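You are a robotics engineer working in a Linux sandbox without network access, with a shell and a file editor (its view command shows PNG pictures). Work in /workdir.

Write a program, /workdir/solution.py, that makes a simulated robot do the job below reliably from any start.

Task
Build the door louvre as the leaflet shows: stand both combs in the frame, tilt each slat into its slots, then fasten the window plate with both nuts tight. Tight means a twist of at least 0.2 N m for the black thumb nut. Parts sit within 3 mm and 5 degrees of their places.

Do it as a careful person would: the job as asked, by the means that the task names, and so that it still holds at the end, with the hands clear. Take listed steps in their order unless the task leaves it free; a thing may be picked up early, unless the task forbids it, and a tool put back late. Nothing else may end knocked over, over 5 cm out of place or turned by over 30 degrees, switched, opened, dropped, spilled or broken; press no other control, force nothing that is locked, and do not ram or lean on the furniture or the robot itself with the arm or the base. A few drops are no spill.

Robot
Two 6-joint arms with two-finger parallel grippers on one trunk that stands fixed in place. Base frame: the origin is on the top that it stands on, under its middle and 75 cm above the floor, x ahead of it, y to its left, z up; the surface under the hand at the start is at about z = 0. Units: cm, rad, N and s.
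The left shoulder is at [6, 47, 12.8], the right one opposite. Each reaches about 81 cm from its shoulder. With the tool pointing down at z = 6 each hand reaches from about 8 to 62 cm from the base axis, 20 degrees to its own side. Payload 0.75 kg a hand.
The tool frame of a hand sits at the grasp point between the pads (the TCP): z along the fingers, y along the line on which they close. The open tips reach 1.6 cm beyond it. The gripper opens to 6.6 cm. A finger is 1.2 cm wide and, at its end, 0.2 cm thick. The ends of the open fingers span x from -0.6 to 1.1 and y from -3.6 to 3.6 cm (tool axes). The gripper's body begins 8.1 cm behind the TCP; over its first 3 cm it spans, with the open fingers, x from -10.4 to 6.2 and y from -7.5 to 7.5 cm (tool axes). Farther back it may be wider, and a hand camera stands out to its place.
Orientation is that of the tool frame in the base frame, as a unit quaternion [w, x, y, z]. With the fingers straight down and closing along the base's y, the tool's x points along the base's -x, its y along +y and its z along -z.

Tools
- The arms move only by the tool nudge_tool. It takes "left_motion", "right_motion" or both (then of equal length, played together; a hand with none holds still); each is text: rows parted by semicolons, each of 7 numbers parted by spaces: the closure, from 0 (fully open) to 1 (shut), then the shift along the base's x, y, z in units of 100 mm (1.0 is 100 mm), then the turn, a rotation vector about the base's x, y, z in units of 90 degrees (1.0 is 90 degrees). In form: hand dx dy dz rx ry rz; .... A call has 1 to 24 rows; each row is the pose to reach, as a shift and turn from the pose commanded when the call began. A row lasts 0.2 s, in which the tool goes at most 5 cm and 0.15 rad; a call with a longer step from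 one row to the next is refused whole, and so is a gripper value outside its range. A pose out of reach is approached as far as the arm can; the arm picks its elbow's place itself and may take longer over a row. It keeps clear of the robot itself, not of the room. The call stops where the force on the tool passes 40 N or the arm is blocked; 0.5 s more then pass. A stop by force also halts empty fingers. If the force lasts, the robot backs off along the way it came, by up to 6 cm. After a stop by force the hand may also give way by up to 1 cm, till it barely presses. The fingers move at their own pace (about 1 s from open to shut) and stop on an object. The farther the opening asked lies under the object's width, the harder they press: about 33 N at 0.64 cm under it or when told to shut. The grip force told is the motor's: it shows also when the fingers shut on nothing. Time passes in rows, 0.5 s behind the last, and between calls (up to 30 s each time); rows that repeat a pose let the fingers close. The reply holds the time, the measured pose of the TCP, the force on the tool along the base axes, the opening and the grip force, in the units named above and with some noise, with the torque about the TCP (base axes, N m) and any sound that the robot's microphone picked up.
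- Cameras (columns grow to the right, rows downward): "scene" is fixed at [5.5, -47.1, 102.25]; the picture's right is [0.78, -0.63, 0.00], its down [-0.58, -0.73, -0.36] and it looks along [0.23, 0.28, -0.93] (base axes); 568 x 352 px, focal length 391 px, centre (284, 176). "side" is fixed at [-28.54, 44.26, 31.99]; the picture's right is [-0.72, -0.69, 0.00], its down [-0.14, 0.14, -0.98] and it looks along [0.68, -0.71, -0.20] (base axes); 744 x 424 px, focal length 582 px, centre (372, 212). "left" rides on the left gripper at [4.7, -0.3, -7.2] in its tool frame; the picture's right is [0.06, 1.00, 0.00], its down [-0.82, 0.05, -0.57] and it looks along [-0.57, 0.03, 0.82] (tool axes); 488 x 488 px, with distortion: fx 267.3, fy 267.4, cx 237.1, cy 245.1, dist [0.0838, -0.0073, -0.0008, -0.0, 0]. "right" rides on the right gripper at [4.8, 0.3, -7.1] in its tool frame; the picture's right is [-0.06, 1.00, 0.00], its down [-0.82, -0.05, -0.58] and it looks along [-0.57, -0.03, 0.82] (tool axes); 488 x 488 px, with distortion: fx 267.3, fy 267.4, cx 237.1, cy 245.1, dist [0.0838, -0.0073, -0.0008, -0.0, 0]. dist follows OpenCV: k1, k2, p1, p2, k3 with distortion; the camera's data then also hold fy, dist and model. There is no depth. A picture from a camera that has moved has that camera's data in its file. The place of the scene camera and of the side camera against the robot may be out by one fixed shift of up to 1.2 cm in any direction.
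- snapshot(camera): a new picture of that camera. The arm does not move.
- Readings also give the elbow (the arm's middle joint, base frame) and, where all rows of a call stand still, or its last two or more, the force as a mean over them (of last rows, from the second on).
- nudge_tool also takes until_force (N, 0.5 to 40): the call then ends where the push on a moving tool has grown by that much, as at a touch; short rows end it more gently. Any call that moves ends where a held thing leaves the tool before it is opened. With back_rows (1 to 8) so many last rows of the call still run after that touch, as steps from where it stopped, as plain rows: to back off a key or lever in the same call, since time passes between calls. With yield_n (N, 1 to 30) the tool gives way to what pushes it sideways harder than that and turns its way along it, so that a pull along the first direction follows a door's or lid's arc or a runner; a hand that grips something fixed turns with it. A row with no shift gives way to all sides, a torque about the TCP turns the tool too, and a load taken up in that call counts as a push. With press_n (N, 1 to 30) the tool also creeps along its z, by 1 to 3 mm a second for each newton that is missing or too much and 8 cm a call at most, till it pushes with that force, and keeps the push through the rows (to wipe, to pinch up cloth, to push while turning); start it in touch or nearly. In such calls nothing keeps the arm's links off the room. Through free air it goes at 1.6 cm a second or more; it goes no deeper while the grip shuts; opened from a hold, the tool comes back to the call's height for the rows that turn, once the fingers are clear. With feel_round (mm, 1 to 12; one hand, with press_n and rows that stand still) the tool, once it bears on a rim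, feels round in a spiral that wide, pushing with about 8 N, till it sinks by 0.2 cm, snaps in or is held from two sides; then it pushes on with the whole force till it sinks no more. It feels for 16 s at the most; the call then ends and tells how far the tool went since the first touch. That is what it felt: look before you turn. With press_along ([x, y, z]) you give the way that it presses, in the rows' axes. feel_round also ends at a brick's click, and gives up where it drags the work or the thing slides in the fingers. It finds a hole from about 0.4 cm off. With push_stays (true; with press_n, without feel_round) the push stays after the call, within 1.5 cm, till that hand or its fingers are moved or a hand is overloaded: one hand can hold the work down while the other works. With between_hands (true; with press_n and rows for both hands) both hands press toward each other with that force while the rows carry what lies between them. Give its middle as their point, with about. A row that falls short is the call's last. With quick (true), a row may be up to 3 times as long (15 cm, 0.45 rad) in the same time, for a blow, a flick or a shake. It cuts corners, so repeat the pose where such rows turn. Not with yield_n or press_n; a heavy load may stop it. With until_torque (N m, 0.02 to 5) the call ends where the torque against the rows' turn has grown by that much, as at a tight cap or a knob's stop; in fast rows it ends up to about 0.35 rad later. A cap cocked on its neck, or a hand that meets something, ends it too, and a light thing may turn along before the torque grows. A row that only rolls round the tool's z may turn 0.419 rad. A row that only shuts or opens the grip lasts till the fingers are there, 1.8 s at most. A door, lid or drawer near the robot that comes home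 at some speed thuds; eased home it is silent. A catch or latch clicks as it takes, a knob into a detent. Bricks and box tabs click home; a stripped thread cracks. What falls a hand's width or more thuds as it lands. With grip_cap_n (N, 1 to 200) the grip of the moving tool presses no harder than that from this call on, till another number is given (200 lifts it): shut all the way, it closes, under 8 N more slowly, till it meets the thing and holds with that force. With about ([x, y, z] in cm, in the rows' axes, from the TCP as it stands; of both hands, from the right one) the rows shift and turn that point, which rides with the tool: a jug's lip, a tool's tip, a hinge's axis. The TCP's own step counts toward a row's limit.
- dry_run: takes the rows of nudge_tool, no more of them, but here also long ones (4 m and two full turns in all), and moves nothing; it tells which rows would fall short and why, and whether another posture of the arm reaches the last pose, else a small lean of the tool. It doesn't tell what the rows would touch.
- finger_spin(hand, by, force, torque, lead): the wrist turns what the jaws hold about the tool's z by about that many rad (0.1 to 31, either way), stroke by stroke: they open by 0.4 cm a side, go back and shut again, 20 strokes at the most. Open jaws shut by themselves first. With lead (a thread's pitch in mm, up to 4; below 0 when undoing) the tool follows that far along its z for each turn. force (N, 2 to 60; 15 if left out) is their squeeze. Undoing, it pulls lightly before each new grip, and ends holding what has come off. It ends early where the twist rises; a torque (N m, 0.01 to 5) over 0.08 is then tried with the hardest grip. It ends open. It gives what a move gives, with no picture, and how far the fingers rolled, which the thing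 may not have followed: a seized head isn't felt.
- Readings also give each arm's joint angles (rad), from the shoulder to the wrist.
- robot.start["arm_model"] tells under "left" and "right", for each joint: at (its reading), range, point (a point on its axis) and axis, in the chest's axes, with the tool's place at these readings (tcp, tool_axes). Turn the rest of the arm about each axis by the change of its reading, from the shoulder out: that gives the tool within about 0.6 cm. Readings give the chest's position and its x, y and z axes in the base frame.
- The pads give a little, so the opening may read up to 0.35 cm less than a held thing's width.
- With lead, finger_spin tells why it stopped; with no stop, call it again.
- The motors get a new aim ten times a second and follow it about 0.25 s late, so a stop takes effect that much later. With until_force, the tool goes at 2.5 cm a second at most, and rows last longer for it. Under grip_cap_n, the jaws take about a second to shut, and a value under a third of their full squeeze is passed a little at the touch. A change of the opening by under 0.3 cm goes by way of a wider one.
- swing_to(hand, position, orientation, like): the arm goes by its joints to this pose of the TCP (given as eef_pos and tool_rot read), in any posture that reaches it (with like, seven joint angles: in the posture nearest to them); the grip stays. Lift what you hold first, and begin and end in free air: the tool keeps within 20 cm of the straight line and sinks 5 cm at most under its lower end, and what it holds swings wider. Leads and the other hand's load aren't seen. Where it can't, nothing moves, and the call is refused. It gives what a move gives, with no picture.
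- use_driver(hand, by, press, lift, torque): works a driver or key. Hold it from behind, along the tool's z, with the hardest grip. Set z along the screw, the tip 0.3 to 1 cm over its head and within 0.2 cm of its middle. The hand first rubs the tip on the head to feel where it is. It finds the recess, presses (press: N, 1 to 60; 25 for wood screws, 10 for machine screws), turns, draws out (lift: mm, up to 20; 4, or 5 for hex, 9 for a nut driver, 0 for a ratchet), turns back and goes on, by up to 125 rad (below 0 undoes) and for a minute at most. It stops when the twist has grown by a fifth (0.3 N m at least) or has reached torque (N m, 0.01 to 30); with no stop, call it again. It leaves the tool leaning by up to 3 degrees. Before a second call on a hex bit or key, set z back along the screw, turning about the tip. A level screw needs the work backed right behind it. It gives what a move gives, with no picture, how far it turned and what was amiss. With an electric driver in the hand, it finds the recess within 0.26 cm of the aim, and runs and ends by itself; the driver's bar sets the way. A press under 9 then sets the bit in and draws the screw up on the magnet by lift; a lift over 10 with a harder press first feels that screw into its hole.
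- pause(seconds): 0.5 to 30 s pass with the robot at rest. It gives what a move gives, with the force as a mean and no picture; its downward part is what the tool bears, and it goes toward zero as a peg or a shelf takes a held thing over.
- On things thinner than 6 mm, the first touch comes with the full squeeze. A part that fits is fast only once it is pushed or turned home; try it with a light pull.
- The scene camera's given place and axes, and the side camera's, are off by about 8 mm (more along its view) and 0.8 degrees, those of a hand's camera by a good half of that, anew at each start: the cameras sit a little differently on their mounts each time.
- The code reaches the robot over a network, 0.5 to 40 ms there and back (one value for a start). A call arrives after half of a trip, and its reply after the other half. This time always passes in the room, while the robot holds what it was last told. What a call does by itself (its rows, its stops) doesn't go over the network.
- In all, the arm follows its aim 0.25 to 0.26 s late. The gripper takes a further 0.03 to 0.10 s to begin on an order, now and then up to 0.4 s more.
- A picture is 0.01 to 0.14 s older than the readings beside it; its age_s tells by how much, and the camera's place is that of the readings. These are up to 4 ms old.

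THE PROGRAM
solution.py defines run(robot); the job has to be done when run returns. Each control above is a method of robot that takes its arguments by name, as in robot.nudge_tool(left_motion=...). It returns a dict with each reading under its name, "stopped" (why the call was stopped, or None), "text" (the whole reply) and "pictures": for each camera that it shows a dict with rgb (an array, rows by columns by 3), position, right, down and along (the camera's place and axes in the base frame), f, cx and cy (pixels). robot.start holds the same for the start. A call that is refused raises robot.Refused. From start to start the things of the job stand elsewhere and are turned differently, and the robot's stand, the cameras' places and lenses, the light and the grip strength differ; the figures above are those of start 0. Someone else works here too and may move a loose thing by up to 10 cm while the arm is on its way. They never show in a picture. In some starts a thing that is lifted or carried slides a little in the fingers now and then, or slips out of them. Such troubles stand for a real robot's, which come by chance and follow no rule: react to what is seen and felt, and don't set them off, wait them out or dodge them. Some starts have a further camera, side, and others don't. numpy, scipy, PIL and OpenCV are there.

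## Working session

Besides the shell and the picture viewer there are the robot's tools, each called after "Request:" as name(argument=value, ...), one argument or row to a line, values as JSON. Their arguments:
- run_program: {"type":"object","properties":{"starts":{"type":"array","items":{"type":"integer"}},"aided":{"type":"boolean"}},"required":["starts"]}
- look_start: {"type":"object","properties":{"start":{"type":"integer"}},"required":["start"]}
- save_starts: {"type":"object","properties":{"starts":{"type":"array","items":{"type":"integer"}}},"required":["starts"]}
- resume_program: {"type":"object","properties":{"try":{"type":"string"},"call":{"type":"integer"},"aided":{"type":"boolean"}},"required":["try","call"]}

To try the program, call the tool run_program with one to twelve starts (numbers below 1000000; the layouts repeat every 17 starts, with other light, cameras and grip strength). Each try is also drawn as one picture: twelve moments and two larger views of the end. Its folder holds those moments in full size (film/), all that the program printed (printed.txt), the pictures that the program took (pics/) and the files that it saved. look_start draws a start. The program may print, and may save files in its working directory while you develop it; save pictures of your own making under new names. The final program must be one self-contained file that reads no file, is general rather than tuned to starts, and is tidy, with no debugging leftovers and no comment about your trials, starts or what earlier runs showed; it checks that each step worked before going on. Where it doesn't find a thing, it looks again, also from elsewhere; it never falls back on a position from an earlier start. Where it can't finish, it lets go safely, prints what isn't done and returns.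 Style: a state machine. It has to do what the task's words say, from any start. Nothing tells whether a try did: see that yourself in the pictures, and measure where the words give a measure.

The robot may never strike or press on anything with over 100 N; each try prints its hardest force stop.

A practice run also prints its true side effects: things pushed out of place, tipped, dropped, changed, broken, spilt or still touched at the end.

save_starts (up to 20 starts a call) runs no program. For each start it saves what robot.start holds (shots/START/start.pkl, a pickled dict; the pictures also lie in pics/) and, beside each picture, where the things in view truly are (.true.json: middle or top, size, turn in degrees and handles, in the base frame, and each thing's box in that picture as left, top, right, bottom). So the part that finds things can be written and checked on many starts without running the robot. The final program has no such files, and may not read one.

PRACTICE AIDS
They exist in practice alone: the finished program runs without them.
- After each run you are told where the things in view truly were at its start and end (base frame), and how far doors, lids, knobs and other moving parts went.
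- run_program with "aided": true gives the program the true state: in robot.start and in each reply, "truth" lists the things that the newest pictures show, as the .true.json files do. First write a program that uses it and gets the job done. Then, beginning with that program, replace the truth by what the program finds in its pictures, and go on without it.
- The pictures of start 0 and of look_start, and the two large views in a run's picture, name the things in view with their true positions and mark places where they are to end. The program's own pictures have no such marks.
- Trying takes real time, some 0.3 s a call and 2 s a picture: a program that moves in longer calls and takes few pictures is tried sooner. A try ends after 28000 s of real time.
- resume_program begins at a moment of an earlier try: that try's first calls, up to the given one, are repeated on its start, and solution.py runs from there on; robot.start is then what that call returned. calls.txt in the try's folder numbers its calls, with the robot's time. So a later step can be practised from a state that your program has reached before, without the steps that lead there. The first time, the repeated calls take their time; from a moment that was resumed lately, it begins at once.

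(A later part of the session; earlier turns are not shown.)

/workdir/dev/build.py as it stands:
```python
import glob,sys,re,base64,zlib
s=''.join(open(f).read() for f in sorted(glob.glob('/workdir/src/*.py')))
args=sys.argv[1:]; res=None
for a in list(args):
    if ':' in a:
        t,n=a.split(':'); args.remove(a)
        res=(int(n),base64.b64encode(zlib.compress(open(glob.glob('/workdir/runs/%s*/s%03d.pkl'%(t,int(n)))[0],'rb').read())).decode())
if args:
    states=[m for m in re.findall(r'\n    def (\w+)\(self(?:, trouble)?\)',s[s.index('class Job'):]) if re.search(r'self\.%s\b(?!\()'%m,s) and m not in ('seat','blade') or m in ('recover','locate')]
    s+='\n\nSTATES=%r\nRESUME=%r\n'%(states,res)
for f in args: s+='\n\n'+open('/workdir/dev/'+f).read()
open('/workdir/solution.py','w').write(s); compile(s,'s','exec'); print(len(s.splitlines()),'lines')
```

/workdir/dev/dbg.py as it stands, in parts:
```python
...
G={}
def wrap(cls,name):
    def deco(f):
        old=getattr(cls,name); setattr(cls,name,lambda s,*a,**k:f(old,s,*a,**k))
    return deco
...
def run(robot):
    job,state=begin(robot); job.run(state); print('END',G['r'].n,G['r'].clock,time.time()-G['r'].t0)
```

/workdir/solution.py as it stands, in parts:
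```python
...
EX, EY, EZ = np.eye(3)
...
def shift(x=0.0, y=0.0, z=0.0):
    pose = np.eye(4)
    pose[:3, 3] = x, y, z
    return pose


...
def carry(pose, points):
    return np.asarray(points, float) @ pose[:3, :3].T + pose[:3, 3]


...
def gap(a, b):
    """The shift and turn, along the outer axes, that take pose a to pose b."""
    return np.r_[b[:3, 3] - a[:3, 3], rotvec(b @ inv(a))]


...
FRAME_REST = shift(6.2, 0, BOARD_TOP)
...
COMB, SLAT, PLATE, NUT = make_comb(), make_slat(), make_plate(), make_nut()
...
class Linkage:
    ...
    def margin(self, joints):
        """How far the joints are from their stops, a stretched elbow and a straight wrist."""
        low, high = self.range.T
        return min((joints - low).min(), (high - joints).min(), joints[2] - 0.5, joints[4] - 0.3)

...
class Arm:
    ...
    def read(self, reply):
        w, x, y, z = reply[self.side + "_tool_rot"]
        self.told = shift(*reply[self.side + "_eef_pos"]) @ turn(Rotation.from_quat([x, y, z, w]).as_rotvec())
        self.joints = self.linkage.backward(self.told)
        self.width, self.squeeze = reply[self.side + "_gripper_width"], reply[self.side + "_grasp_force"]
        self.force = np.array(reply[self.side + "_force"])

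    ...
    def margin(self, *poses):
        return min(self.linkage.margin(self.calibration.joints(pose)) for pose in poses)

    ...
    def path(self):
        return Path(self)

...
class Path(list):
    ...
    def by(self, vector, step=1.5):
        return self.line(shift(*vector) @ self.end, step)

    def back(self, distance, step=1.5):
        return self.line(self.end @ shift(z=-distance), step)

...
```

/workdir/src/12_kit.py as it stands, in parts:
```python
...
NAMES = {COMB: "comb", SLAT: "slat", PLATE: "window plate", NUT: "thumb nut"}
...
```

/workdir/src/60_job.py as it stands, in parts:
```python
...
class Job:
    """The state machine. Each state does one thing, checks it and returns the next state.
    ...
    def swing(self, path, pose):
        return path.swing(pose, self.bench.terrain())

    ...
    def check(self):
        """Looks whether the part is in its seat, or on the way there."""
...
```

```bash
                self.go(arm, pose)
                if self.find(self.bench.look(arm)):
                    return self.pick
        self.mistakes = []
        raise Trouble("the %s is nowhere to be seen" % NAMES[self.part.shape])

    # States: taking a part and putting it down ---------------------------------------------

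    def picks(self):
        """The ways to take the part as it lies, as (cost, arm, pose)."""
        shape, terrain = self.part.shape, self.bench.terrain(self.part, spare=0.2)
        hand = hand_points(WIDTHS[shape] + 1.2)
        for arm in self.body.arms:
            for cost, grip in pick_grips(shape, arm.side):
                pose = self.part.pose @ grip
                room = terrain.clearance(carry(pose, hand)) - 0.3 * (shape is NUT) if pose[2, 2] < -0.5 else 0
                if room > 0:
                    depth = min(DEPTHS[shape], room + 0.1)
                    pose = pose @ shift(z=depth)
                    margin = arm.margin(pose, pose @ shift(z=-6))
                    if margin > 0:
                        yield cost - depth - 4 * min(margin, 0.2) - 0.05 * margin + 0.05 * pose[0, 0], arm, pose

    def pick(self):
        """Looks at the part from close by and, once it lies as expected, takes it."""
        part, bench = self.part, self.bench
        for _ in range(4):
            if part.shape is NUT and np.linalg.norm(gap(part.pose, self.seat)[:2]) < 0.6:
                return self.check
            arm, pose = self.best(self.picks(), "no hand can take the part as it lies")
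            self.go(arm, pose @ shift(z=-6))
            before, view = part.pose, bench.look(arm)
            if not (part.on_rest and bench.update(view, part, spread((0.3, 0.3, 0.03), (0.3, 0.3, 3)), 0.8)
                    or self.find(view, before[:3, 3])):
                self.mistakes.append(before[:3, 3])
                raise self.lose("the part is not where it was")
            if part.shape is NUT:
                part.pose = part.pose @ turn(EZ * rotvec(inv(part.pose) @ before)[2])
            else:
                part.pose = max((part.pose @ flip for flip in (HALF_TURNS if part.shape is not COMB else [shift()])),
                                key=lambda pose: np.trace((inv(before) @ pose)[:3, :3]))
            if np.linalg.norm(gap(before, part.pose) * (1, 1, 1, 7, 7, 7)) < 1:
                break
        pose, width = part.pose @ inv(before) @ pose, WIDTHS[part.shape]
        path = arm.path().fingers(width + 1.3).line(pose @ shift(z=-2.5))
        if part.shape is NUT:
            self.body.approach(path, pose, pose[:3, 2], 0.15)
        else:
            self.body.push(path.line(pose, 1.0))
        self.squeeze(arm, width)
        self.body.move(arm.path().by(2 * EZ, 1.0).by(4 * EZ, 2.0))
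        return self.carry_on

    def carry_on(self):
        """Goes on according to which hand holds the part, and how."""
        part, arm = self.part, self.part.holder
        if part.shape is NUT:
            return self.thread if arm is self.right and part.grip[2, 2] < -0.99 else self.set_down
        if part.shape is PLATE:
            return self.lay
        if arm is self.left:
            return self.hand_over
        return self.show if self.holds(arm, self.blade.thickness) else self.relay

    def resting_places(self):
        """The ways to put the held part down on a free, level spot, as (cost, pose of the tool)."""
        part, arm = self.part, self.part.holder
        terrain, points = self.bench.terrain(spare=0.3), carry(part.grip, part.shape.table[:, :3])
        radius = np.abs(part.shape.table[:, :2]).max() + 1.7
        ring = np.c_[np.vstack([disc(0, 0, radius * size) for size in (0.3, 0.65, 1)]), np.zeros(48)]
        for spot in carry(self.bench.board.pose, list(itertools.product(range(-20, 8, 3), range(-36, 45, 4), (0,)))):
            heights = terrain.under(spot + ring)
            reach = self.right.margin(shift(*spot[:2], 4) @ DOWN)
            if part.shape is NUT and (np.ptp(heights) > 0.1 or reach < 0.2):
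                continue
            for yaw, lean in itertools.product(range(-180, 180, 45), range(-40, 51, 10) if part.shape is NUT else (0,)):
                pose = rz(yaw) @ ry(lean) @ DOWN
                pose = shift(*(spot - (pose @ part.grip)[:3, 3])) @ pose
                pose = shift(z=-terrain.clearance(carry(pose, points))) @ pose
                tilt = np.arccos(np.clip((pose @ part.grip)[2, 2], -1, 1)) * (part.shape is NUT)
                lift = max(0, 0.1 - terrain.clearance(carry(pose, hand_points(arm.width + 1))))
                if lift < 0.8:
                    yield (tilt + lift + 0.3 * np.ptp(heights) + 0.003 * np.linalg.norm(gap(pose, arm.pose) * (1, 1, 1, 5, 5, 5)),
                           shift(z=lift) @ pose)

    def put_down(self):
        arm = self.part.holder
        options = sorted(self.resting_places(), key=lambda option: option[0])
        pose = next((pose for _, pose in options if arm.margin(pose, shift(z=5) @ pose) > 0.1), None)
        if pose is None:
            raise Trouble("there is no place to put the part down")
        self.go(arm, shift(z=5) @ pose)
        self.body.push(arm.path().line(shift(z=1) @ pose).line(pose, 0.3))
        self.part.give_to(None)
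        self.body.grip(arm, arm.width + 1.0)
        self.body.push(arm.path().back(4))

    def set_down(self):
        """Puts down a part that is held the wrong way, a nut upright and within the right hand's reach."""
        self.put_down()
        self.lost_at, self.part.pose = self.part.pose[:3, 3], None
        self.rounds += 1
        if self.rounds > 3:
            raise Trouble("the part keeps lying the wrong way")
        return self.search

    # States: combs and slats ---------------------------------------------------------------

    def stations(self, flip, grips):
        """Where between the hands to hold the blade on edge, for the hands to have these grips."""
        terrain = self.bench.terrain(spare=0.5)
        for x, y, z, yaw in itertools.product((24, 27, 30), (-15, -12, -9), (13.5, 15.5), (0, -12, 12, -24, 24)):
            pose = shift(x, y, z) @ rz(yaw) @ rx(90)
            tools = [(arm, pose @ grip) for arm, grip in grips]
            margin = min(arm.margin(tool, tool @ shift(z=-6)) for arm, tool in tools)
            room = min(terrain.clearance(carry(tool, hand_points(5))) for _, tool in tools)
            yield (-min(margin, 0.3) - 0.2 * min(room, 1.0) + 0.002 * abs(yaw)
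                   + 0.004 * np.linalg.norm(pose[:3, 3] - (27, -12, 13.5)), pose @ inv(flip))

    def meet(self, taker, flip, grip, width, *later):
        """Holds the blade out to the other hand, which stops short of this grip."""
        part, giver = self.part, self.part.holder
        place, = self.best(self.stations(flip, [(giver, inv(part.grip @ flip)), (taker, grip), *later]), "")
        self.body.move(self.swing(giver.path(), place @ inv(part.grip)),
                       self.swing(taker.path().fingers(width + 1.8), place @ flip @ grip @ shift(z=-6.5)))

    def pass_on(self, taker, flip, grip, width, *later):
        """The other hand takes the held blade with this grip."""
        part, giver = self.part, self.part.holder
        self.meet(taker, flip, grip, width, *later)
        if giver.width > 1:
            self.sight(self.bench.look(giver), spread((0.7, 0.1, 0.4), (4, 7, 2)))
        self.bench.update(self.bench.look(taker), part, spread(0.1, 0.5))
        pose = part.pose @ flip @ grip
        self.body.approach(taker.path().line(pose @ shift(z=-3), 2.0), pose, pose[:3, 2], 0.25)
        self.squeeze(taker, width)
        self.body.grip(giver, giver.width + 1.7)
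        self.body.move(giver.path().back(2.5, 1.25).fingers(giver.OPEN).back(3 if giver is self.left else 6, 2.0))

    def relay(self):
        """The left hand takes the blade by its edges."""
        flip = self.flip_for(DOWN if self.right.width > 1 else self.blade.pinched)
        self.pass_on(self.left, flip, self.blade.held, WIDTHS[self.part.shape], (self.right, self.blade.pinched))
        return self.hand_over

    def hand_over(self):
        """The right hand pinches the blade."""
        self.pass_on(self.right, self.flip_for(self.blade.held), self.blade.pinched, self.blade.thickness)
        return self.gauge

    def show(self):
        """Brings the pinched blade before the left camera again."""
        self.meet(self.left, self.flip_for(self.blade.pinched), self.blade.held, self.left.OPEN)
        return self.gauge

    def level_in_pinch(self):
        """Between the pads a blade can only lie in their middle plane."""
        grip = self.part.grip
        normal = EY * np.sign(grip[1, 2])
        self.part.grip = axes(grip[:3, 0] * (1, 0, 1), grip[:3, 1] * (1, 0, 1), normal, grip[:3, 3] * (1, 0, 1))

    def gauge(self):
        """The left camera measures how the blade sits in the pinch."""
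        self.sight(self.bench.look(self.left), spread((0.5, 0.5, 0.2), (2, 2, 6)))
        self.level_in_pinch()
        nominal = self.blade.pinched
        off = gap(nominal @ shift(*TIP), inv(self.part.grip @ self.flip_for(nominal)) @ shift(*TIP))
        if abs(off[0]) > 0.8 or abs(off[1]) > 0.35 + 0.5 * (self.part.shape is COMB) or abs(off[5]) > 10 * DEG:
            raise Trouble("the part sits askew in the pinch", self.relay)
        return self.stand if self.part.shape is COMB else self.slot

    def tool_for(self, offset):
        """The right tool's pose with the blade at this offset from its seat."""
        if self.part.shape is COMB:
            return self.seat @ offset @ inv(self.part.grip)
        pinched = inv(self.part.grip @ self.flip_for(self.blade.pinched))
        flip = max(HALF_TURNS[:2], key=lambda flip: self.right.margin(self.seat @ flip @ pinched))
        return self.seat @ offset @ flip @ pinched

    def back_out(self, how):
        self.body.push(self.right.path().line(self.tool_for(shift(y=self.blade.entry + 2)), 0.7))
        return Trouble(how)

    def take_aim(self):
        """The right camera sees the frame, and the pinched blade edge on."""
        view = self.bench.follow_frame(self.bench.look(self.right))
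        self.bench.update(view, self.part, spread((0.02, 0.02, 0.06), (0.2, 0.4, 0.1)), 0.5, 15)
        return 0.12 * ((self.setbacks + 1) % 3 - 1)

    def stand(self):
        """Starts the comb in its grooves: the left end first and against its back, then the right end."""
        part, arm, body, bench, entry = self.part, self.right, self.body, self.bench, self.blade.entry
        corner = shift(-COMB_HALF[0], -COMB_HALF[1])

        def tool(along, out, aside, tilt):
            return self.tool_for(shift(along, out, aside) @ corner @ rz(tilt) @ inv(corner))

        def watch():
            seen = bench.update(bench.look(self.left), part, spread((0.2, 0.3, 0.1), (0.5, 0.5, 3)))
            self.level_in_pinch()
            return seen

        lookout = shift(*self.seat[:2, 3] - (7.75, -21), 8.2) @ rz(-45) @ ry(-25) @ DOWN
        body.move(self.swing(arm.path(), tool(0, entry + 4, 0, 0)).line(tool(0.2, entry + 1.3, 0, 2.5)),
                  self.swing(self.left.path(), lookout))
        watch()
        aside = self.take_aim()
        body.approach(arm.path(), tool(0.2, entry + 0.3, aside, 2.5), -EZ, 0.12)
        body.push(arm.path().line(tool(0.2, entry - 0.8, aside, 2.5), 0.3).line(tool(-0.15, entry - 0.8, aside, 2.5), 0.12)
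                  .wait().line(tool(-0.12, entry - 0.85, aside, 1.2), 0.1).line(tool(-0.1, entry - 0.9, aside, 0), 0.1)
                  .line(tool(0, entry - 1.3, 0, 0), 0.2))
        seen, off = watch(), untwist(inv(self.seat) @ part.pose)
        if not seen or off[1] > entry - 0.8 or abs(off[5]) > 1.5 * DEG:
            raise self.back_out("the comb caught on the frame")
        return self.slide_home

    def slot(self):
        """Starts the slat in its slots."""
        arm, body, entry, way = self.right, self.body, self.blade.entry, -self.seat[:3, 1]
        body.move(self.swing(arm.path(), self.tool_for(shift(y=entry + 4))).line(self.tool_for(shift(y=entry + 1.3))),
                  self.aside(self.left, self.seat[1, 3] + 15))
        aside = self.take_aim()
        body.approach(arm.path(), self.tool_for(shift(0, entry + 0.3, aside)), way, 0.15)
        if body.push(arm.path().line(self.tool_for(shift(0, entry - 1.6, aside)), 0.4)) @ way < -0.5:
            raise self.back_out("the slat caught on the combs")
        return self.slide_home

    def slide_home(self):
        """Slides the blade down as far as the fingers have room, and lets go."""
        part, arm, body, way = self.part, self.right, self.body, -self.seat[:3, 1]
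        short = -0.15 if part.shape is COMB else 0.8 if self.steps[0][1] is SLAT_SEATS[0] else 0.25
        if body.push(arm.path().line(self.tool_for(shift(y=short)), 0.5), until_force=14) @ way < -0.5:
            raise self.back_out("the part did not slide home")
        part.give_to(None)
        body.grip(arm, self.blade.thickness + 0.55)
        body.push(arm.path().by(-3.5 * way, 1.0).by(-2 * way, 2.0))
        return self.check

    def repinch(self):
        """Pinches a blade that stands short of its seat."""
        arm, blade = self.right, self.blade
        pose = max((self.part.pose @ flip @ blade.pinched for flip in HALF_TURNS[:2]), key=arm.margin)
        self.go(arm, pose @ shift(z=-5))
        self.body.approach(arm.path().fingers(blade.thickness + 0.7).wait(4), pose @ shift(z=-1.3), pose[:3, 2], 0.15)
        self.body.push(arm.path().line(pose, 0.4))
        self.squeeze(arm, blade.thickness)
        self.level_in_pinch()
        return self.slide_home

    # States: the plate and the nuts --------------------------------------------------------

    def settle(self, seated, top, bottom):
        """Lowers the held part over the studs' tops, feeling round; gives how high above its seat it stays."""
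        arm = self.right
        self.body.approach(arm.path(), shift(z=top + 0.3) @ seated, -EZ, 0.15)
        path = arm.path().line(shift(z=top - 0.15) @ seated, 0.25)
        for row in range(22):
            path.to(shift(*(0.04 + 0.012 * row) * rz(45 * row)[:2, 0], top - 0.15 - 0.005 * row) @ seated)
        self.body.push(path)
        self.body.push(arm.path().line(shift(z=bottom) @ seated, 0.25))
        return arm.miss(seated)[2]

    def lay(self):
        """Lays the plate over the studs."""
        part, arm = self.part, self.right
        part.grip = part.grip @ self.flip_for(BAR_GRIP)
        for height, cov in ((6, spread((0.5, 0.1, 0.3), (2, 5, 1))), (2.6, spread((0.1, 0.1, 0.15), (1, 1.5, 0.5)))):
            self.go(arm, shift(z=height) @ self.seat @ inv(part.grip))
            self.sight(self.bench.follow_frame(self.bench.look(arm)), cov)
        if self.settle(self.seat @ inv(part.grip), 1.25, 0.3) > 0.75:
            self.body.push(arm.path().by(3 * EZ, 0.7))
            raise Trouble("the plate did not go over the studs")
        part.give_to(None)
        self.body.grip(arm, WIDTHS[PLATE] + 1.0)
        self.body.push(arm.path().by(3 * EZ, 1.0))
        return self.check

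    def thread(self):
        """Puts the nut on its stud, down to where the thread begins."""
        part, arm = self.part, self.right

        def seated():
            return shift(*self.seat[:3, 3]) @ DOWN @ shift(*-part.grip[:3, 3])

        self.go(arm, shift(z=3) @ seated())
        view = self.bench.follow_frame(self.bench.look(arm))
        if not self.bench.update(view, part, spread(0.2, (3, 3, 0.01)), 0.55, 18) or part.grip[2, 2] > -0.99:
            raise Trouble("the nut sits askew in the fingers", self.set_down)
        if self.settle(seated(), 1.1, THREADED - 0.2) > THREADED + 0.27:
            self.body.push(arm.path().by(2.5 * EZ, 0.7))
            raise Trouble("the nut did not go over the stud")
        part.give_to(None)
        self.rounds, self.tight = 0, False
        return self.tighten

    def regrip(self):
        """Centres the fingers on the nut again."""
        arm, pose = self.right, self.part.pose @ wheel_grip(0.5)
        pose = shift(*self.seat[:2, 3], pose[2, 3]) @ DOWN
        self.body.approach(self.swing(arm.path().fingers(WIDTHS[NUT] + 1.0), pose @ shift(z=-2.5)), pose, -EZ, 0.15)
        return self.tighten

    def tighten(self):
        """Runs the nut down for one round of strokes; one that was tight too high up is eased first."""
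        arm = self.right
        if self.tight:
            self.body.spin(arm, -2 * np.pi, None)
        self.tight = self.body.spin(arm, 31, self.TORQUE)
        self.body.push(arm.path().fingers(max(arm.width, WIDTHS[NUT] + 1.0)).wait(3).by(3 * EZ, 1.0))
        self.rounds += 1
        if self.rounds > 7:
            raise Trouble("the nut does not come tight", self.check)
        return self.check

    # States: checking, recovering and ending -----------------------------------------------

    def check(self):
        """Looks whether the part is in its seat, or on the way there."""
        part, arm, shape = self.part, self.right, self.part.shape
        self.go(arm, shift(*self.seat[:2, 3] - (5, 4 * (shape is SLAT)), 16) @ DOWN)
        part.pose = None
        view = self.bench.follow_frame(self.bench.look(arm))
        if shape in BLADES:
            fits = [self.bench.measure(view, part, spread((0.1, 0.4, 0.05), (1, 1, 1 + out)), self.seat @ shift(y=out))
                    for out in (0, 1, 2, 3)]
        else:
            fits = [self.bench.measure(view, part, spread((0.05, 0.05, 0.3), (1, 1, 0.01)), self.seat @ shift(z=out))
                    for out in (0, 0.7)]
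        fit = max(fits, key=lambda fit: fit.share * (fit.matched.sum() >= 25))
        part.pose = fit.pose if fit.good(0.65, 25) else self.seat
        if not fit.good(0.65, 25):
            raise self.lose("the part is not in its seat")
        off = untwist(inv(self.seat) @ fit.pose)
        home = np.linalg.norm(off[:3]) < 0.25 and np.linalg.norm(off[3:]) < 3 * DEG
        if home and (self.tight or shape is not NUT):
            return self.done
        if shape is NUT and not self.tight:
            return self.regrip
        if shape is PLATE:
            raise self.lose("the plate does not lie flat")
        raise Trouble("the part is short of its seat", self.regrip if shape is NUT else self.repinch)

    def done(self):
        self.part.pose, self.part.fitted = self.seat, True
        self.steps.pop(0)
        self.setbacks, self.rounds, self.tight, self.mistakes = 0, 0, False, []
        return self.choose

    def free_hands(self):
        """Notes whether the part is still held, and draws back the hands that do not hold it."""
        part = self.part
        if part and part.holder and part.holder.width <= 0.03:
            part.give_to(None)
        for arm in self.body.arms:
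            if not arm.load and arm.width < arm.OPEN - 0.3:
                self.body.grip(arm, arm.width + 0.7 if arm.opening < 0.1 else arm.width)
                self.body.push(arm.path().back(5))

    def recover(self):
        """Takes stock after a setback and picks the state to go on with."""
        part, was_held = self.part, self.part and self.part.holder
        self.free_hands()
        if part is None:
            return self.locate
        if part.holder:
            widths = (WIDTHS[part.shape], self.blade.thickness) if part.shape in BLADES else (WIDTHS[part.shape],)
            sound = any(self.holds(part.holder, width) for width in widths) and self.setbacks % 5
            return self.carry_on if sound else self.set_down
        if part.pose is None:
            return self.search
        if np.linalg.norm(gap(part.pose, self.seat)[:3]) < 4:
            return self.check
        if was_held or self.setbacks > 1:
            self.lose("")
            return self.search
        part.on_rest = False
        return self.pick

    def give_up(self):
        """Puts down what is held."""
        self.free_hands()
        if self.part and self.part.holder:
            self.put_down()
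        return self.finish

    def finish(self):
        """Takes both hands clear of the work."""
        self.body.move(self.aside(self.left, 0), self.aside(self.right, -24))


def run(robot):
    job = Job(robot)
    job.run(job.locate)
E
rm 90_run.py
python3 - <<'E'
def sub(f,a,b):
    s=open(f).read(); assert s.count(a)==1,(f,a,s.count(a)); open(f,'w').write(s.replace(a,b))
sub('30_arm.py','''    def spin(self, arm, angle, torque):
        """Turns a nut with the fingers; tells whether the twist rose to the torque."""
        reply = self.take(self.robot.finger_spin(hand=arm.side, by=angle, lead=PITCH_MM * np.sign(angle), torque=torque))''','''    def spin(self, arm, angle, **options):
        """Turns a nut with the fingers; tells whether the twist rose to the torque asked for."""
        reply = self.take(self.robot.finger_spin(hand=arm.side, by=angle, lead=PITCH_MM * np.sign(angle), **options))''')
sub('60_job.py','self.body.spin(arm, -2 * np.pi, None)','self.body.spin(arm, -2 * np.pi)')
sub('60_job.py','self.body.spin(arm, 31, self.TORQUE)','self.body.spin(arm, 31, torque=self.TORQUE)')
sub('../dev/dbg.py','return job,job.survey','return job,job.locate')
sub('../dev/build.py',"or m=='recover']","and m not in ('seat','blade') or m in ('recover','locate')]")
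s=open('../dev/dbg.py').read()
s=s.replace("def run(robot):",'''@wrap(Finder,'find')
def _(old,s):
    q=G.get('quiet'); G['quiet']=1; r=old(s); G['quiet']=q; K=shift(36.2,-24.5)@inv(s.bench.board.pose)
    print('           find   ',['%.2f %s %d'%(m,np.round(carry(K,P[:3,3]),1),np.degrees(np.arccos(min(1,P[2,2])))) for m,P in s.merits[:4]])
    cv2.imwrite('d%03d.jpg'%G['r'].n,draw(s.view,[(s.part.shape,inv(s.view.camera)@P) for P in r[:1]],sc=1.5,text='%d find'%G['r'].n)); return r
@wrap(Bench,'follow_frame')
def _(old,s,v):
    a=s.frame.pose; old(s,v); print('           frame          ',gap(a,s.frame.pose)*D,'tot',gap(s.board.pose@FRAME_REST,s.frame.pose)*D); return v
@wrap(Body,'spin')
def _(old,s,a,*k,**o): g=a.pose; r=old(s,a,*k,**o); st('spin',a,g); return r
def run(robot):''')
open('../dev/dbg.py','w').write(s)
s=open('../dev/fake.py').read()
s=s[:s.index('def make')]+'''def make(n=0,board=shift(36.2,-24.5,0),nuts=None):
    r=Fake(n); job=r.job=Job(r)
    class V: calibrated=True
    Bench.look=lambda s,a,v=None:V(); Bench.picture=lambda s,c:V(); Bench.learn_mount=lambda s,a,v:True; Bench.follow_frame=lambda s,v:v
    def meas(s,v,part,cov,guess=None,tries=0):
        f=Fit(part.pose if guess is None else guess,1); f.share=1; f.matched[:]=500; return f
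    Bench.measure=meas; Job.survey.__globals__['find_board']=lambda v:board
    Friction.lead=lambda s,l,w:np.zeros(6)
    nuts=nuts or [shift(17,-10,1),shift(31,-15,2.2)]
    def find(s,v,near=None):
        if s.part.pose is None: s.part.pose=getattr(s.part,'was',None) if hasattr(s.part,'was') else nuts.pop(0)
        return True
    Job.find=find; pd=Job.put_down
    def put_down(s): pd(s); s.part.was=s.part.pose; print('   put at',untwist(s.part.pose),'tilt %.0f'%np.degrees(np.arccos(min(1,s.part.pose[2,2]))))
    Job.put_down=put_down
    Fake.finger_spin=lambda s,**k:dict(s.r,stopped='torque')
    sq=Job.squeeze
    def squeeze(s,a,w,*k): r.want=w; return sq(s,a,w,*k)
    Job.squeeze=squeeze
    return r,job
def drive(r,job,st,show,stop=-1):
    t=time.time()
    while st and len(job.steps)>stop:
        r.log=len(job.steps) in show
        if r.log or st==job.pick: print(st.__name__,len(job.steps),'%.0f'%r.t,'cpu %.0f'%(time.time()-t))
        st=st()
    return st
if __name__=='__main__':
    r,job=make(nuts=eval(sys.argv[2]) if len(sys.argv)>2 else None); drive(r,job,job.locate,eval(sys.argv[1]))
'''
open('../dev/fake.py','w').write(s)
E
cd ../dev; python3 fake.py "(14,13,12,4,3,2,1,0)" "[shift(53.1,4.1,1),shift(20.2,3.4,1.29)@rz(-95)@rx(-90)]" 2>&1 | cut -c1-150 | grep -v "^  [ 0-9][0-9][0-9].*rows  1 " | awk '/^(hand_over|relay|gauge|survey)/{skip=1;print;next} /^[a-z]/{skip=0} !skip'
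```

```text
locate 14 0 cpu 0
survey 14 0 cpu 0
choose 14 8 cpu 0
pick 14 8 cpu 0
    4   9.4 rows  7 l [27. 20. 18.] clr 9.0 mg 0.80 r [ 25. -25.  10.] clr 5.7 mg 0.62 apart 18.3
    5  11.1 rows  6 r [ 25. -25.   4.] clr 0.7 mg 0.58 apart 31.8
    6  11.8 rows  1 r [ 25. -25.   4.] clr 0.7 mg 0.58 apart 32.5
    7  13.1 rows  4 r [ 25. -25.  10.] clr 1.0 mg 0.62 apart 29.9
carry_on 14 13 cpu 0
relay 14 13 cpu 0
hand_over 14 23 cpu 1
gauge 14 32 cpu 1
stand 14 32 cpu 1
   18  36.2 rows 20 l [39. -3.  8.] clr 2.3 mg 0.56 r [ 47. -25.  12.] clr 1.5 mg 0.76 apart 2.0
   19  37.3 rows  3 r [ 47. -25.  11.] clr 0.5 mg 0.79 apart 5.3
   20  41.6 rows 19 r [ 47. -25.   9.] clr -1.1 mg 0.78 apart 4.9
slide_home 14 42 cpu 1
   21  43.5 rows  7 r [ 47. -25.   6.] clr -4.3 mg 0.75 apart 5.7
   23  45.7 rows  5 r [ 47. -25.  11.] clr 3.1 mg 0.76 apart 5.7
check 14 46 cpu 1
   24  48.8 rows 13 l [27. 20. 18.] clr 4.3 mg 0.62 r [ 42. -24.  16.] clr 8.0 mg 0.78 apart 7.6
done 14 49 cpu 1
choose 13 49 cpu 1
pick 13 49 cpu 1
   25  51.3 rows 10 l [27. 20. 18.] clr 9.0 mg 0.80 r [ 37. -59.  10.] clr 6.0 mg 0.80 apart 31.5
   26  53.0 rows  6 r [ 37. -59.   4.] clr 0.7 mg 0.61 apart 64.3
   28  55.0 rows  4 r [ 37. -59.  10.] clr 1.0 mg 0.65 apart 64.2
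carry_on 13 55 cpu 1
relay 13 55 cpu 1
hand_over 13 64 cpu 2
gauge 13 72 cpu 2
stand 13 72 cpu 2
   39  77.5 rows 24 l [29. -3.  8.] clr 2.1 mg 0.57 r [ 38. -25.  12.] clr 1.5 mg 0.82 apart 3.0
   41  79.3 rows  3 r [ 38. -25.  11.] clr 0.5 mg 0.84 apart 5.3
   42  83.6 rows 19 r [ 38. -25.   9.] clr -1.1 mg 0.83 apart 4.9
slide_home 13 84 cpu 2
   43  85.5 rows  7 r [ 38. -25.   6.] clr -4.3 mg 0.75 apart 5.7
   45  87.7 rows  5 r [ 38. -25.  11.] clr 3.1 mg 0.77 apart 5.7
check 13 88 cpu 2
   46  90.8 rows 13 l [27. 20. 18.] clr 4.1 mg 0.58 r [ 33. -24.  16.] clr 7.9 mg 0.86 apart 7.5
done 13 91 cpu 2
choose 12 91 cpu 2
pick 12 91 cpu 2
   47  92.7 rows  7 l [27. 20. 18.] clr 9.0 mg 0.80 r [43. -6. 10.] clr 5.1 mg 0.36 apart 12.7
   48  94.4 rows  6 r [43. -6.  4.] clr 0.6 mg 0.39 apart 13.3
   50  96.4 rows  4 r [43. -6. 10.] clr 1.6 mg 0.36 apart 12.7
carry_on 12 96 cpu 2
relay 12 96 cpu 2
hand_over 12 106 cpu 2
gauge 12 115 cpu 3
slot 12 115 cpu 3
   61 118.9 rows 17 l [27. 25. 18.] clr 4.0 mg 0.71 r [ 40. -11.  10.] clr 1.4 mg 0.06 apart 3.1
   62 120.0 rows  3 r [ 40. -12.  10.] clr 0.6 mg 0.30 apart 14.3
   63 121.5 rows  5 r [ 40. -13.   8.] clr -0.8 mg 0.36 apart 15.4
slide_home 12 122 cpu 3
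   64 122.6 rows  3 r [ 41. -14.   7.] clr -1.8 mg 0.43 apart 17.0
   66 124.8 rows  5 r [ 41. -10.  11.] clr 0.8 mg 0.21 apart 13.3
check 12 125 cpu 3
   67 126.7 rows  7 l [27. 20. 18.] clr 9.0 mg 0.80 r [ 37. -20.  16.] clr 4.4 mg 0.28 apart 13.5
done 12 127 cpu 3
pick 11 127 cpu 3
pick 10 165 cpu 4
pick 9 197 cpu 4
pick 8 228 cpu 5
pick 7 255 cpu 6
pick 6 287 cpu 6
pick 5 313 cpu 7
choose 4 339 cpu 7
pick 4 339 cpu 7
  189 340.3 rows  5 l [33. 12. 10.] clr 6.6 mg 0.82 r [ 27. -30.  18.] clr 9.0 mg 0.81 apart 27.6
  190 342.0 rows  6 l [33. 12.  4.] clr 0.6 mg 0.78 apart 27.9
  192 344.0 rows  4 l [33. 12. 10.] clr 1.6 mg 0.81 apart 27.6
carry_on 4 344 cpu 8
hand_over 4 344 cpu 8
gauge 4 352 cpu 8
slot 4 352 cpu 8
  198 357.2 rows 21 l [27. 20. 18.] clr 3.4 mg 0.69 r [ 40. -28.  10.] clr 1.0 mg 0.64 apart 2.8
  199 358.3 rows  3 r [ 40. -29.  10.] clr 0.2 mg 0.72 apart 26.6
  200 359.8 rows  5 r [ 40. -30.   8.] clr -0.7 mg 0.76 apart 27.6
slide_home 4 360 cpu 8
  201 361.1 rows  4 r [ 40. -32.   7.] clr -0.7 mg 0.82 apart 29.1
  203 363.3 rows  5 r [ 40. -28.  11.] clr -0.2 mg 0.70 apart 26.0
check 4 363 cpu 8
  204 365.2 rows  7 l [27. 20. 18.] clr 9.0 mg 0.80 r [ 37. -37.  16.] clr 1.7 mg 0.72 apart 27.7
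done 4 365 cpu 8
choose 3 365 cpu 8
pick 3 365 cpu 8
  205 366.3 rows  3 l [27. 20. 18.] clr 9.0 mg 0.80 r [ 36. -42.  10.] clr 6.7 mg 0.82 apart 43.7
  206 368.0 rows  6 r [ 36. -42.   4.] clr 1.1 mg 0.61 apart 47.6
  208 370.0 rows  4 r [ 36. -42.  10.] clr 1.1 mg 0.64 apart 47.5
carry_on 3 370 cpu 8
lay 3 370 cpu 8
  209 373.1 rows 13 l [27. 20. 18.] clr 9.0 mg 0.80 r [ 37. -25.  13.] clr 2.7 mg 0.83 apart 26.8
  210 374.0 rows  2 l [27. 20. 18.] clr 9.0 mg 0.80 r [ 37. -25.  10.] clr 1.5 mg 0.88 apart 26.9
  211 375.1 rows  3 r [ 37. -25.   9.] clr 0.5 mg 0.85 apart 27.2
  212 380.4 rows 24 r [ 37. -25.   8.] clr -0.1 mg 0.83 apart 27.3
  213 381.7 rows  4 r [ 37. -25.   8.] clr -0.8 mg 0.81 apart 27.7
  215 383.5 rows  3 r [ 37. -25.  11.] clr 1.0 mg 0.84 apart 27.1
check 3 383 cpu 8
  216 386.6 rows 13 l [27. 20. 18.] clr 9.0 mg 0.80 r [ 37. -24.  16.] clr 3.2 mg 0.83 apart 24.4
done 3 387 cpu 8
choose 2 387 cpu 8
search 2 387 cpu 8
  217 388.3 rows  6 l [27. 20. 18.] clr 9.0 mg 0.80 r [ 21. -16.  18.] clr 8.2 mg 0.80 apart 21.5
pick 2 388 cpu 8
  218 390.8 rows 10 l [27. 27. 18.] clr 9.0 mg 0.80 r [50.  1.  7.] clr 4.3 mg 0.38 apart 14.1
  219 392.5 rows  6 r [53.  4.  2.] clr 0.3 mg 0.13 apart 15.6
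  221 394.5 rows  4 r [53.  4.  8.] clr 1.3 mg -0.07 apart 15.4
carry_on 2 394 cpu 9
set_down 2 394 cpu 9
  222 396.0 rows  5 l [27. 25. 18.] clr 9.0 mg 0.81 r [37. -1.  8.] clr 4.9 mg 0.12 apart 8.2
  223 397.9 rows  7 r [37. -1.  3.] clr 0.3 mg 0.23 apart 11.6
  225 399.7 rows  3 r [35. -2.  7.] clr 1.4 mg 0.25 apart 13.0
   put at [37.2  -0.5   2.18  0.    0.   -0.  ] tilt 0
search 2 400 cpu 11
  226 401.8 rows  8 l [27. 26. 18.] clr 9.0 mg 0.81 r [33. -0. 17.] clr 4.3 mg 0.36 apart 9.8
pick 2 402 cpu 11
  227 403.1 rows  4 l [27. 26. 18.] clr 9.0 mg 0.81 r [37. -1.  9.] clr 6.3 mg 0.24 apart 10.8
  228 404.8 rows  6 r [37. -1.  3.] clr 0.3 mg 0.28 apart 12.9
  230 406.8 rows  4 r [37. -1.  9.] clr 1.3 mg 0.24 apart 12.4
carry_on 2 407 cpu 12
thread 2 407 cpu 12
  231 408.3 rows  5 l [27. 20. 18.] clr 9.0 mg 0.80 r [ 42. -13.  11.] clr 3.2 mg 0.29 apart 12.1
  232 409.4 rows  3 r [ 42. -13.  10.] clr 1.8 mg 0.68 apart 18.2
  233 414.7 rows 24 r [ 42. -13.   9.] clr 0.3 mg 0.67 apart 18.4
  234 415.8 rows  3 r [ 42. -13.   9.] clr 0.1 mg 0.67 apart 18.8
tighten 2 416 cpu 12
  235 417.5 rows  6 r [ 42. -13.  12.] clr 0.8 mg 0.67 apart 18.0
check 2 417 cpu 12
  236 418.6 rows  3 l [27. 20. 18.] clr 9.0 mg 0.80 r [ 37. -13.  16.] clr 4.9 mg 0.70 apart 17.7
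done 2 419 cpu 12
choose 1 419 cpu 12
search 1 419 cpu 12
  237 420.1 rows  5 l [27. 20. 18.] clr 9.0 mg 0.80 r [ 21. -16.  18.] clr 9.0 mg 0.72 apart 17.8
pick 1 420 cpu 12
  238 422.0 rows  7 l [27. 29. 18.] clr 9.0 mg 0.80 r [25.  3.  7.] clr 4.1 mg 0.17 apart 13.0
  239 423.7 rows  6 r [21.  3.  2.] clr 0.5 mg 0.23 apart 13.5
  241 425.7 rows  4 r [21.  3.  8.] clr 1.0 mg 0.30 apart 12.2
carry_on 1 426 cpu 12
set_down 1 426 cpu 12
  242 428.6 rows 12 l [27. 29. 18.] clr 9.0 mg 0.81 r [15.  4.  7.] clr 2.0 mg 0.36 apart 12.4
  243 430.5 rows  7 r [15.  4.  2.] clr 0.1 mg 0.51 apart 13.0
  245 432.3 rows  3 r [13.  4.  5.] clr 1.1 mg 0.52 apart 14.3
   put at [16.2   3.5   1.1  -0.14  0.14 -1.57] tilt 10
search 1 432 cpu 14
  246 434.2 rows  7 l [27. 30. 18.] clr 9.0 mg 0.81 r [16.  4. 18.] clr 3.9 mg 0.35 apart 10.7
pick 1 434 cpu 15
  247 435.5 rows  4 l [27. 30. 18.] clr 9.0 mg 0.81 r [17.  4.  8.] clr 6.3 mg 0.39 apart 10.8
  248 437.2 rows  6 r [16.  4.  2.] clr 0.4 mg 0.51 apart 13.6
  250 439.2 rows  4 r [16.  4.  8.] clr 1.4 mg 0.53 apart 13.2
carry_on 1 439 cpu 15
thread 1 439 cpu 15
  251 442.3 rows 13 l [27. 20. 18.] clr 9.0 mg 0.80 r [ 42. -36.  11.] clr 2.5 mg 0.59 apart 9.8
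  252 443.4 rows  3 r [ 42. -36.  10.] clr 1.8 mg 0.87 apart 41.5
  253 448.7 rows 24 r [ 42. -37.   9.] clr 0.3 mg 0.85 apart 41.5
  254 449.8 rows  3 r [ 42. -36.   9.] clr 0.1 mg 0.83 apart 41.8
tighten 1 450 cpu 15
  255 451.5 rows  6 r [ 42. -36.  12.] clr 0.8 mg 0.83 apart 41.5
check 1 451 cpu 15
  256 452.6 rows  3 l [27. 20. 18.] clr 9.0 mg 0.80 r [ 37. -36.  16.] clr 4.9 mg 0.87 apart 41.3
done 1 453 cpu 15
choose 0 453 cpu 15
finish 0 453 cpu 15
  257 454.3 rows  6 l [27. 26. 18.] clr 9.0 mg 0.80 r [ 27. -50.  18.] clr 8.4 mg 0.77 apart 43.0
```

```bash
cd /workdir/src; python3 - <<'E'
def sub(f,a,b):
    s=open(f).read(); assert s.count(a)==1,(f,a,s.count(a)); open(f,'w').write(s.replace(a,b))
sub('60_job.py','self.swing(self.left.path(), lookout))','self.swing(self.left.path().by(6 * EY, 3.0), lookout))')
sub('60_job.py','margin = arm.margin(pose, pose @ shift(z=-6))','margin = arm.margin(pose, pose @ shift(z=-6), shift(z=2) @ pose @ shift(z=-4))')
sub('60_job.py','arm.path().by(2 * EZ, 1.0).by(4 * EZ, 2.0)','arm.path().by(2 * EZ, 1.0).back(4, 2.0)')
s=open('../dev/dbg.py').read()
s=s.replace("def run(robot):",'''@wrap(Job,'check')
def _(old,s):
    try: return old(s)
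    finally:
        T=[t for t in G['r'].truth or [] if NAMES[s.part.shape].split()[-1] in t['name'] and ('comb' in t['name'])==(s.part.shape is COMB)]
        c=carry(shift(36.2,-24.5)@FRAME_REST,s.steps[0][1][:3,3]); t=min(T,key=lambda t:np.linalg.norm(t['centre']-c),default=None)
        if t: print('   TRUTH',t['name'],t['centre']-c,t['yaw'],t['tilt'],'  seen',None if s.part.pose is None else gap(s.seat,s.part.pose)*D)
Job.check.__name__='check'
def run(robot):''')
s=s.replace("job.run(state); print('END'","job.run(state); print('END'")
open('../dev/dbg.py','w').write(s)
E
cd ../dev; python3 build.py dbg.py; grep -n "^STATES" ../solution.py
```

```text
1959 lines
1856:STATES=['locate', 'survey', 'choose', 'search', 'picks', 'pick', 'carry_on', 'set_down', 'relay', 'hand_over', 'show', 'gauge', 'stand', 'slot', 'slide_home', 'repinch', 'lay', 'thread', 'regrip', 'tighten', 'check', 'done', 'recover', 'give_up', 'finish']
```

Request:
run_program(
  starts=[0,13],
  aided=true,
)

```text
start 0: the program ran to its end; ended at 1485 s after 609 calls; force stops 0; side effects: none; picture: runs/012_start0/film.png
truly, at the start (base frame, cm): comb plate middle [25.0, -24.5, 2.9], turned -90.0 degrees; comb plate middle [36.2, -59.0, 2.9], turned 0.0 degrees; louvre slat middle [43.6, -6.5, 2.8], turned -90.0 degrees; louvre slat middle [29.8, -6.5, 2.8], turned -90.0 degrees; louvre slat middle [43.6, -0.3, 2.8], turned -90.0 degrees; louvre slat middle [29.8, -0.3, 2.8], turned -90.0 degrees; louvre slat middle [43.6, 5.9, 2.8], turned -90.0 degrees; louvre slat middle [29.8, 5.9, 2.8], turned -90.0 degrees; louvre slat middle [43.6, 12.1, 2.8], turned -90.0 degrees; louvre slat middle [29.8, 12.1, 2.8], turned -90.0 degrees; louvre slat middle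 [31.2, -24.5, 2.8], turned 0.0 degrees; small window plate middle [36.2, -47.3, 2.8], turned 0.0 degrees; black thumb nut middle [17.2, -10.4, 0.8], turned 161.0 degrees; black thumb nut middle [18.9, -15.1, 0.8], turned -77.0 degrees; louvre frame middle [42.4, -24.5, 4.3], turned -90.0 degrees; green kitting board middle [36.2, -24.5, 1.4], turned -90.0 degrees
truly, at the end (base frame, cm): comb plate middle [47.1, -24.5, 3.8], turned -90.0 degrees; comb plate middle [37.6, -24.5, 3.8], turned -90.0 degrees; louvre slat middle [42.4, -16.2, 4.4], turned -90.0 degrees; louvre slat middle [42.4, -20.5, 4.4], turned -90.0 degrees; louvre slat middle [42.4, -22.7, 4.4], turned -90.0 degrees; louvre slat middle [42.4, -24.8, 4.4], turned 90.0 degrees; louvre slat middle [42.5, -27.0, 4.4], turned -90.0 degrees; louvre slat middle [42.4, -29.1, 4.4], turned 90.0 degrees; louvre slat middle [42.4, -31.3, 4.4], turned 90.0 degrees; louvre slat middle [42.5, -33.4, 4.4], turned 90.0 degrees; louvre slat middle [42.5, -18.4, 4.4], turned 90.0 degrees; small window plate middle [42.4, -24.4, 6.1], turned 90.0 degrees; black thumb nut middle [42.3, -36.3, 7.3], turned -141.0 degrees; black thumb nut middle [42.4, -12.7, 6.9], turned -100.0 degrees; green kitting board middle [36.2, -24.5, 1.4], turned -90.0 degrees; louvre frame middle [42.4, -24.5, 4.3], turned -90.0 degrees
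4] 42', '0.37 [27.9 10.9  2.4] 49']
 596 1442.0 move  r [-0.07 -0.01 -0.06  0.06  0.11  0.08] F [ 2.9 -1.3  0. ] w 6.54
 596 1442.0 move  l [-0.02  0.01 -0.02 -0.03 -0.07  0.15] F [-1.4  1.7 -1.8] w 6.58
 597       look  r 0.71 920 [-0.2  -0.12  0.   -0.06  0.12 -0.19]
           find    ['0.52 [ 56.  -71.2   1.4] 89', '0.39 [ 41.8 -53.6   4.2] 93', '0.35 [ 42.6 -52.4   2.7] 93', '0.35 [ 55.9 -71.2   1.3] 90']
 598 1447.0 move  r [-0.08  0.02  0.08 -0.1  -0.02 -0.01] F [-3.2  2.2 -1.4] w 6.54
 598 1447.0 move  l [ 0.   -0.04  0.03 -0.03 -0.07  0.15] F [-1.   0.9 -0.4] w 6.58
 599       look  r 0.80 350 [-0.1  -0.1  -0.09 -0.3  -0.33 -0.22]
           find    ['0.23 [ 36.1 -61.2   3.9] 118', '0.21 [ 38.1 -60.4   2.4] 119', '0.20 [ 40.2 -60.4   2.4] 119', '0.16 [ 33.7 -61.2   3.9] 119']
 600 1453.2 move  r [ 0.04 -0.07  0.02 -0.46 -0.02  0.07] F [ 1.7 -1.5  0.5] w 6.54
 600 1453.2 move  l [-0.05 -0.01 -0.08  0.19  0.04  0.15] F [ 0.3 -1.   1. ] w 6.58
 601       look  r 0.68 1092 [-0.02 -0.11 -0.19  0.14  0.06  0.19]
           find    ['0.40 [ 28.7 -52.5   2.7] 92', '0.37 [  9.3 -70.9   1.3] 89', '0.29 [ 28.7 -52.5   2.8] 87']
 603 1463.3 move  r [-0.05  0.05  0.15  0.02  0.06  0.15] F [-0.9 -4.8 -0.6] w 6.54
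 603 1463.3 move  l [ 0.01  0.05  0.14 -0.23 -0.03  0.08] F [ 2.1 -0.7  1.1] w 6.58
 604       look  r 1.00 28 [ 0.    0.06  0.02 -0.1  -0.09  0.05]
           find    ['0.20 [34.5 19.5  1.4] 54', '0.05 [39.5 11.4  3.9] 46']
 605 1470.3 move  l [-0.13  0.17  0.04  0.37  0.06 -0.14] F [-4.3  2.1 -1.6] w 6.58
 605 1470.3 move  r [-0.01  0.03 -0.06 -0.22  0.34  0.05] F [2.2 2.1 0.2] w 6.54
 606       look  l 1.00 16 [-0.05  0.03  0.   -0.05 -0.06 -0.09]
           find    ['0.37 [35.1 20.2  1.3] 79', '0.23 [46.8 20.7  1.2] 78']
 607 1476.6 move  r [ 0.13  0.04  0.03 -0.09  0.14 -0.27] F [ 1.4 -4.5 -0.8] w 6.54
 607 1476.6 move  l [ 0.09 -0.1   0.05 -0.58 -0.27 -0.05] F [3.1 0.1 0.9] w 6.58
 608       look  r 0.74 23 [ 0.02  0.03  0.02 -0.05 -0.03  0.08]
           find    ['0.31 [31.  26.4  1.1] 39', '0.26 [27.5 27.2  1.7] 46', '0.04 [32.5 20.8  1.4] 141', '-0.10 [32.7 20.7  1.5] 143']
Setback in search: the thumb nut is nowhere to be seen
== give_up call 608 t 1477 real 2759 steps left 1
== finish call 608 t 1477 real 2759 steps left 1
 609 1485.4 move  l [ 0.02 -0.   -0.26  0.26  0.07  0.03] F [-1.1  0.2 -0.4] w 6.58
 609 1485.4 move  r [-0.23  0.02 -0.12 -0.06  0.02  0.06] F [1.6 0.2 0.2] w 6.54
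Not done: 1 x thumb nut
END 609 1485.4 2766.590858221054

start 13: the program ran to its end; ended at 1084 s after 519 calls; force stops 0; side effects: cover steel was pushed out of place; picture: runs/012_start13/film.png
truly, at the start (base frame, cm): comb plate middle [25.0, -24.5, 2.9], turned -90.0 degrees; comb plate middle [36.2, -59.0, 2.9], turned 0.0 degrees; louvre slat middle [43.6, -6.5, 2.8], turned -90.0 degrees; louvre slat middle [29.8, -6.5, 2.8], turned -90.0 degrees; louvre slat middle [43.6, -0.3, 2.8], turned -90.0 degrees; louvre slat middle [29.8, -0.3, 2.8], turned -90.0 degrees; louvre slat middle [43.6, 5.9, 2.8], turned -90.0 degrees; louvre slat middle [29.8, 5.9, 2.8], turned -90.0 degrees; louvre slat middle [43.6, 12.1, 2.8], turned -90.0 degrees; louvre slat middle [29.8, 12.1, 2.8], turned -90.0 degrees; louvre slat middle [31.2, -24.5, 2.8], turned 0.0 degrees; small window plate middle [36.2, -47.3, 2.8], turned 0.0 degrees; black thumb nut middle [20.7, -4.4, 1.2], turned -68.0 degrees; black thumb nut middle [20.6, -9.7, 1.0], turned 57.0 degrees; louvre frame middle [42.4, -24.5, 4.3], turned -90.0 degrees; green kitting board middle [36.2, -24.5, 1.4], turned -90.0 degrees
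truly, at the end (base frame, cm): comb plate middle [47.2, -24.6, 3.8], turned -90.0 degrees; comb plate middle [37.7, -24.5, 3.8], turned -90.0 degrees; louvre slat middle [42.4, -16.3, 4.4], turned -91.0 degrees; louvre slat middle [42.5, -20.6, 4.4], turned -91.0 degrees; louvre slat middle [42.5, -22.7, 4.4], turned -91.0 degrees; louvre slat middle [42.4, -24.9, 4.4], turned 89.0 degrees; louvre slat middle [42.5, -27.0, 4.4], turned -91.0 degrees; louvre slat middle [42.4, -29.2, 4.4], turned 89.0 degrees; louvre slat middle [42.4, -31.3, 4.4], turned 89.0 degrees; louvre slat middle [42.5, -33.5, 4.4], turned 89.0 degrees; louvre slat middle [42.4, -18.4, 4.4], turned -91.0 degrees; small window plate middle [42.7, -24.5, 6.8], turned 89.0 degrees; black thumb nut middle [20.6, -4.3, 1.1], turned -68.0 degrees; black thumb nut middle [20.6, -9.6, 1.0], turned 57.0 degrees; green kitting board middle [36.2, -24.5, 1.4], turned -90.0 degrees; louvre frame middle [42.4, -24.5, 4.3], turned -90.0 degrees
0 1022.5 move  l [-0.02  0.05 -0.06 -0.05 -0.16 -0.26] F [ 2.2 -1.9  0.7] w 6.59
 501       look  r 0.94 47 [-0.03  0.02  0.   -0.14 -0.21  0.19]
           find    []
 502 1028.6 move  r [ 0.29  0.15  0.32  0.25 -0.83  0.2 ] F [0.6 0.3 2.2] w 6.56
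 502 1028.6 move  l [ 0.07  0.07 -0.18  0.18 -0.02 -0.2 ] F [-1.1  2.3 -0.9] w 6.59
 503       look  r 0.75 881 [ 0.12  0.09  0.08  0.14 -0.06 -0.01]
           find    []
 504 1034.3 move  l [-0.02  0.19  0.17 -0.19 -0.04  0.18] F [-4.2  2.3 -1.1] w 6.59
 504 1034.3 move  r [-0.04 -0.2  -0.24 -0.32  0.5   0.01] F [-1.3 -0.8 -0.7] w 6.56
 505       look  l 1.00 17 [-0.    0.07  0.04 -0.15  0.   -0.02]
           find    []
 506 1040.2 move  r [-0.17 -0.12  0.34 -0.09 -0.46 -0.15] F [-3.4  2.5 -0.8] w 6.56
 506 1040.2 move  l [-0.05 -0.24  0.11 -0.16  0.    0.01] F [ 1.5 -2.3  0.7] w 6.59
 507       look  r 0.46 343 [-0.06 -0.01 -0.02 -0.07 -0.07 -0.26]
           find    ['0.16 [ 36.2 -48.1   2.9] 0', '-0.08 [ 37.6 -47.    1.4] 0', '-0.15 [ 37.6 -46.8   1.9] 13']
 508 1049.2 move  r [-0.47  0.04  0.04  0.27 -0.02  0.55] F [-1.5 -5.6 -0.4] w 6.56
 508 1049.2 move  l [ 0.04  0.18 -0.02  0.01 -0.33 -0.06] F [ 1.7 -1.  -0.2] w 6.59
 509       look  r 1.00 29 [ 0.    0.07  0.02 -0.11 -0.09  0.05]
           find    []
 511 1058.2 move  r [ 0.25 -0.33  0.15  0.05 -0.26 -0.05] F [ 2.5 -2.2  0.5] w 6.56
 511 1058.2 move  l [-0.17 -0.15 -0.07 -0.16  0.67 -0.1 ] F [-1.4  2.  -0.7] w 6.59
 512       look  r 0.58 845 [-0.04  0.01  0.02 -0.07  0.13 -0.07]
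           find    []
 514 1067.8 move  r [-0.42  0.48 -0.05 -0.1   0.1   0.11] F [-0.5 -5.4 -0.6] w 6.56
 514 1067.8 move  l [-0.32 -0.03  0.14 -0.1  -0.41 -0.08] F [ 0.5 -1.3 -0.4] w 6.59
 515       look  r 0.93 27 [-0.05  0.06  0.02 -0.07 -0.16  0.05]
           find    ['0.04 [33.9  9.9  0.4] 4', '-0.04 [34.   9.7  0.2] 0']
 517 1078.5 move  r [-0.01  0.4   0.02  0.52 -0.04 -0.3 ] F [ 1.1 -1.3  0.3] w 6.56
 517 1078.5 move  l [ 0.05 -0.12 -0.55  0.3   0.33  0.05] F [-2.3  1.8 -0.8] w 6.59
 518       look  r 0.65 1055 [-0.05 -0.    0.08 -0.1  -0.   -0.05]
           find    []
Setback in search: the window plate is nowhere to be seen
== give_up call 518 t 1078 real 1885 steps left 3
== finish call 518 t 1078 real 1885 steps left 3
 519 1084.2 move  l [ 0.16 -0.22  0.23 -0.75 -0.53  0.2 ] F [ 2.3 -2.8 -0.3] w 6.59
 519 1084.2 move  r [-0.16 -0.04 -0.15 -0.3   0.19 -0.19] F [ 1.7 -0.4  0.1] w 6.56
Not done: 1 x window plate, 2 x thumb nut
END 519 1084.2 1889.6982882022858
```

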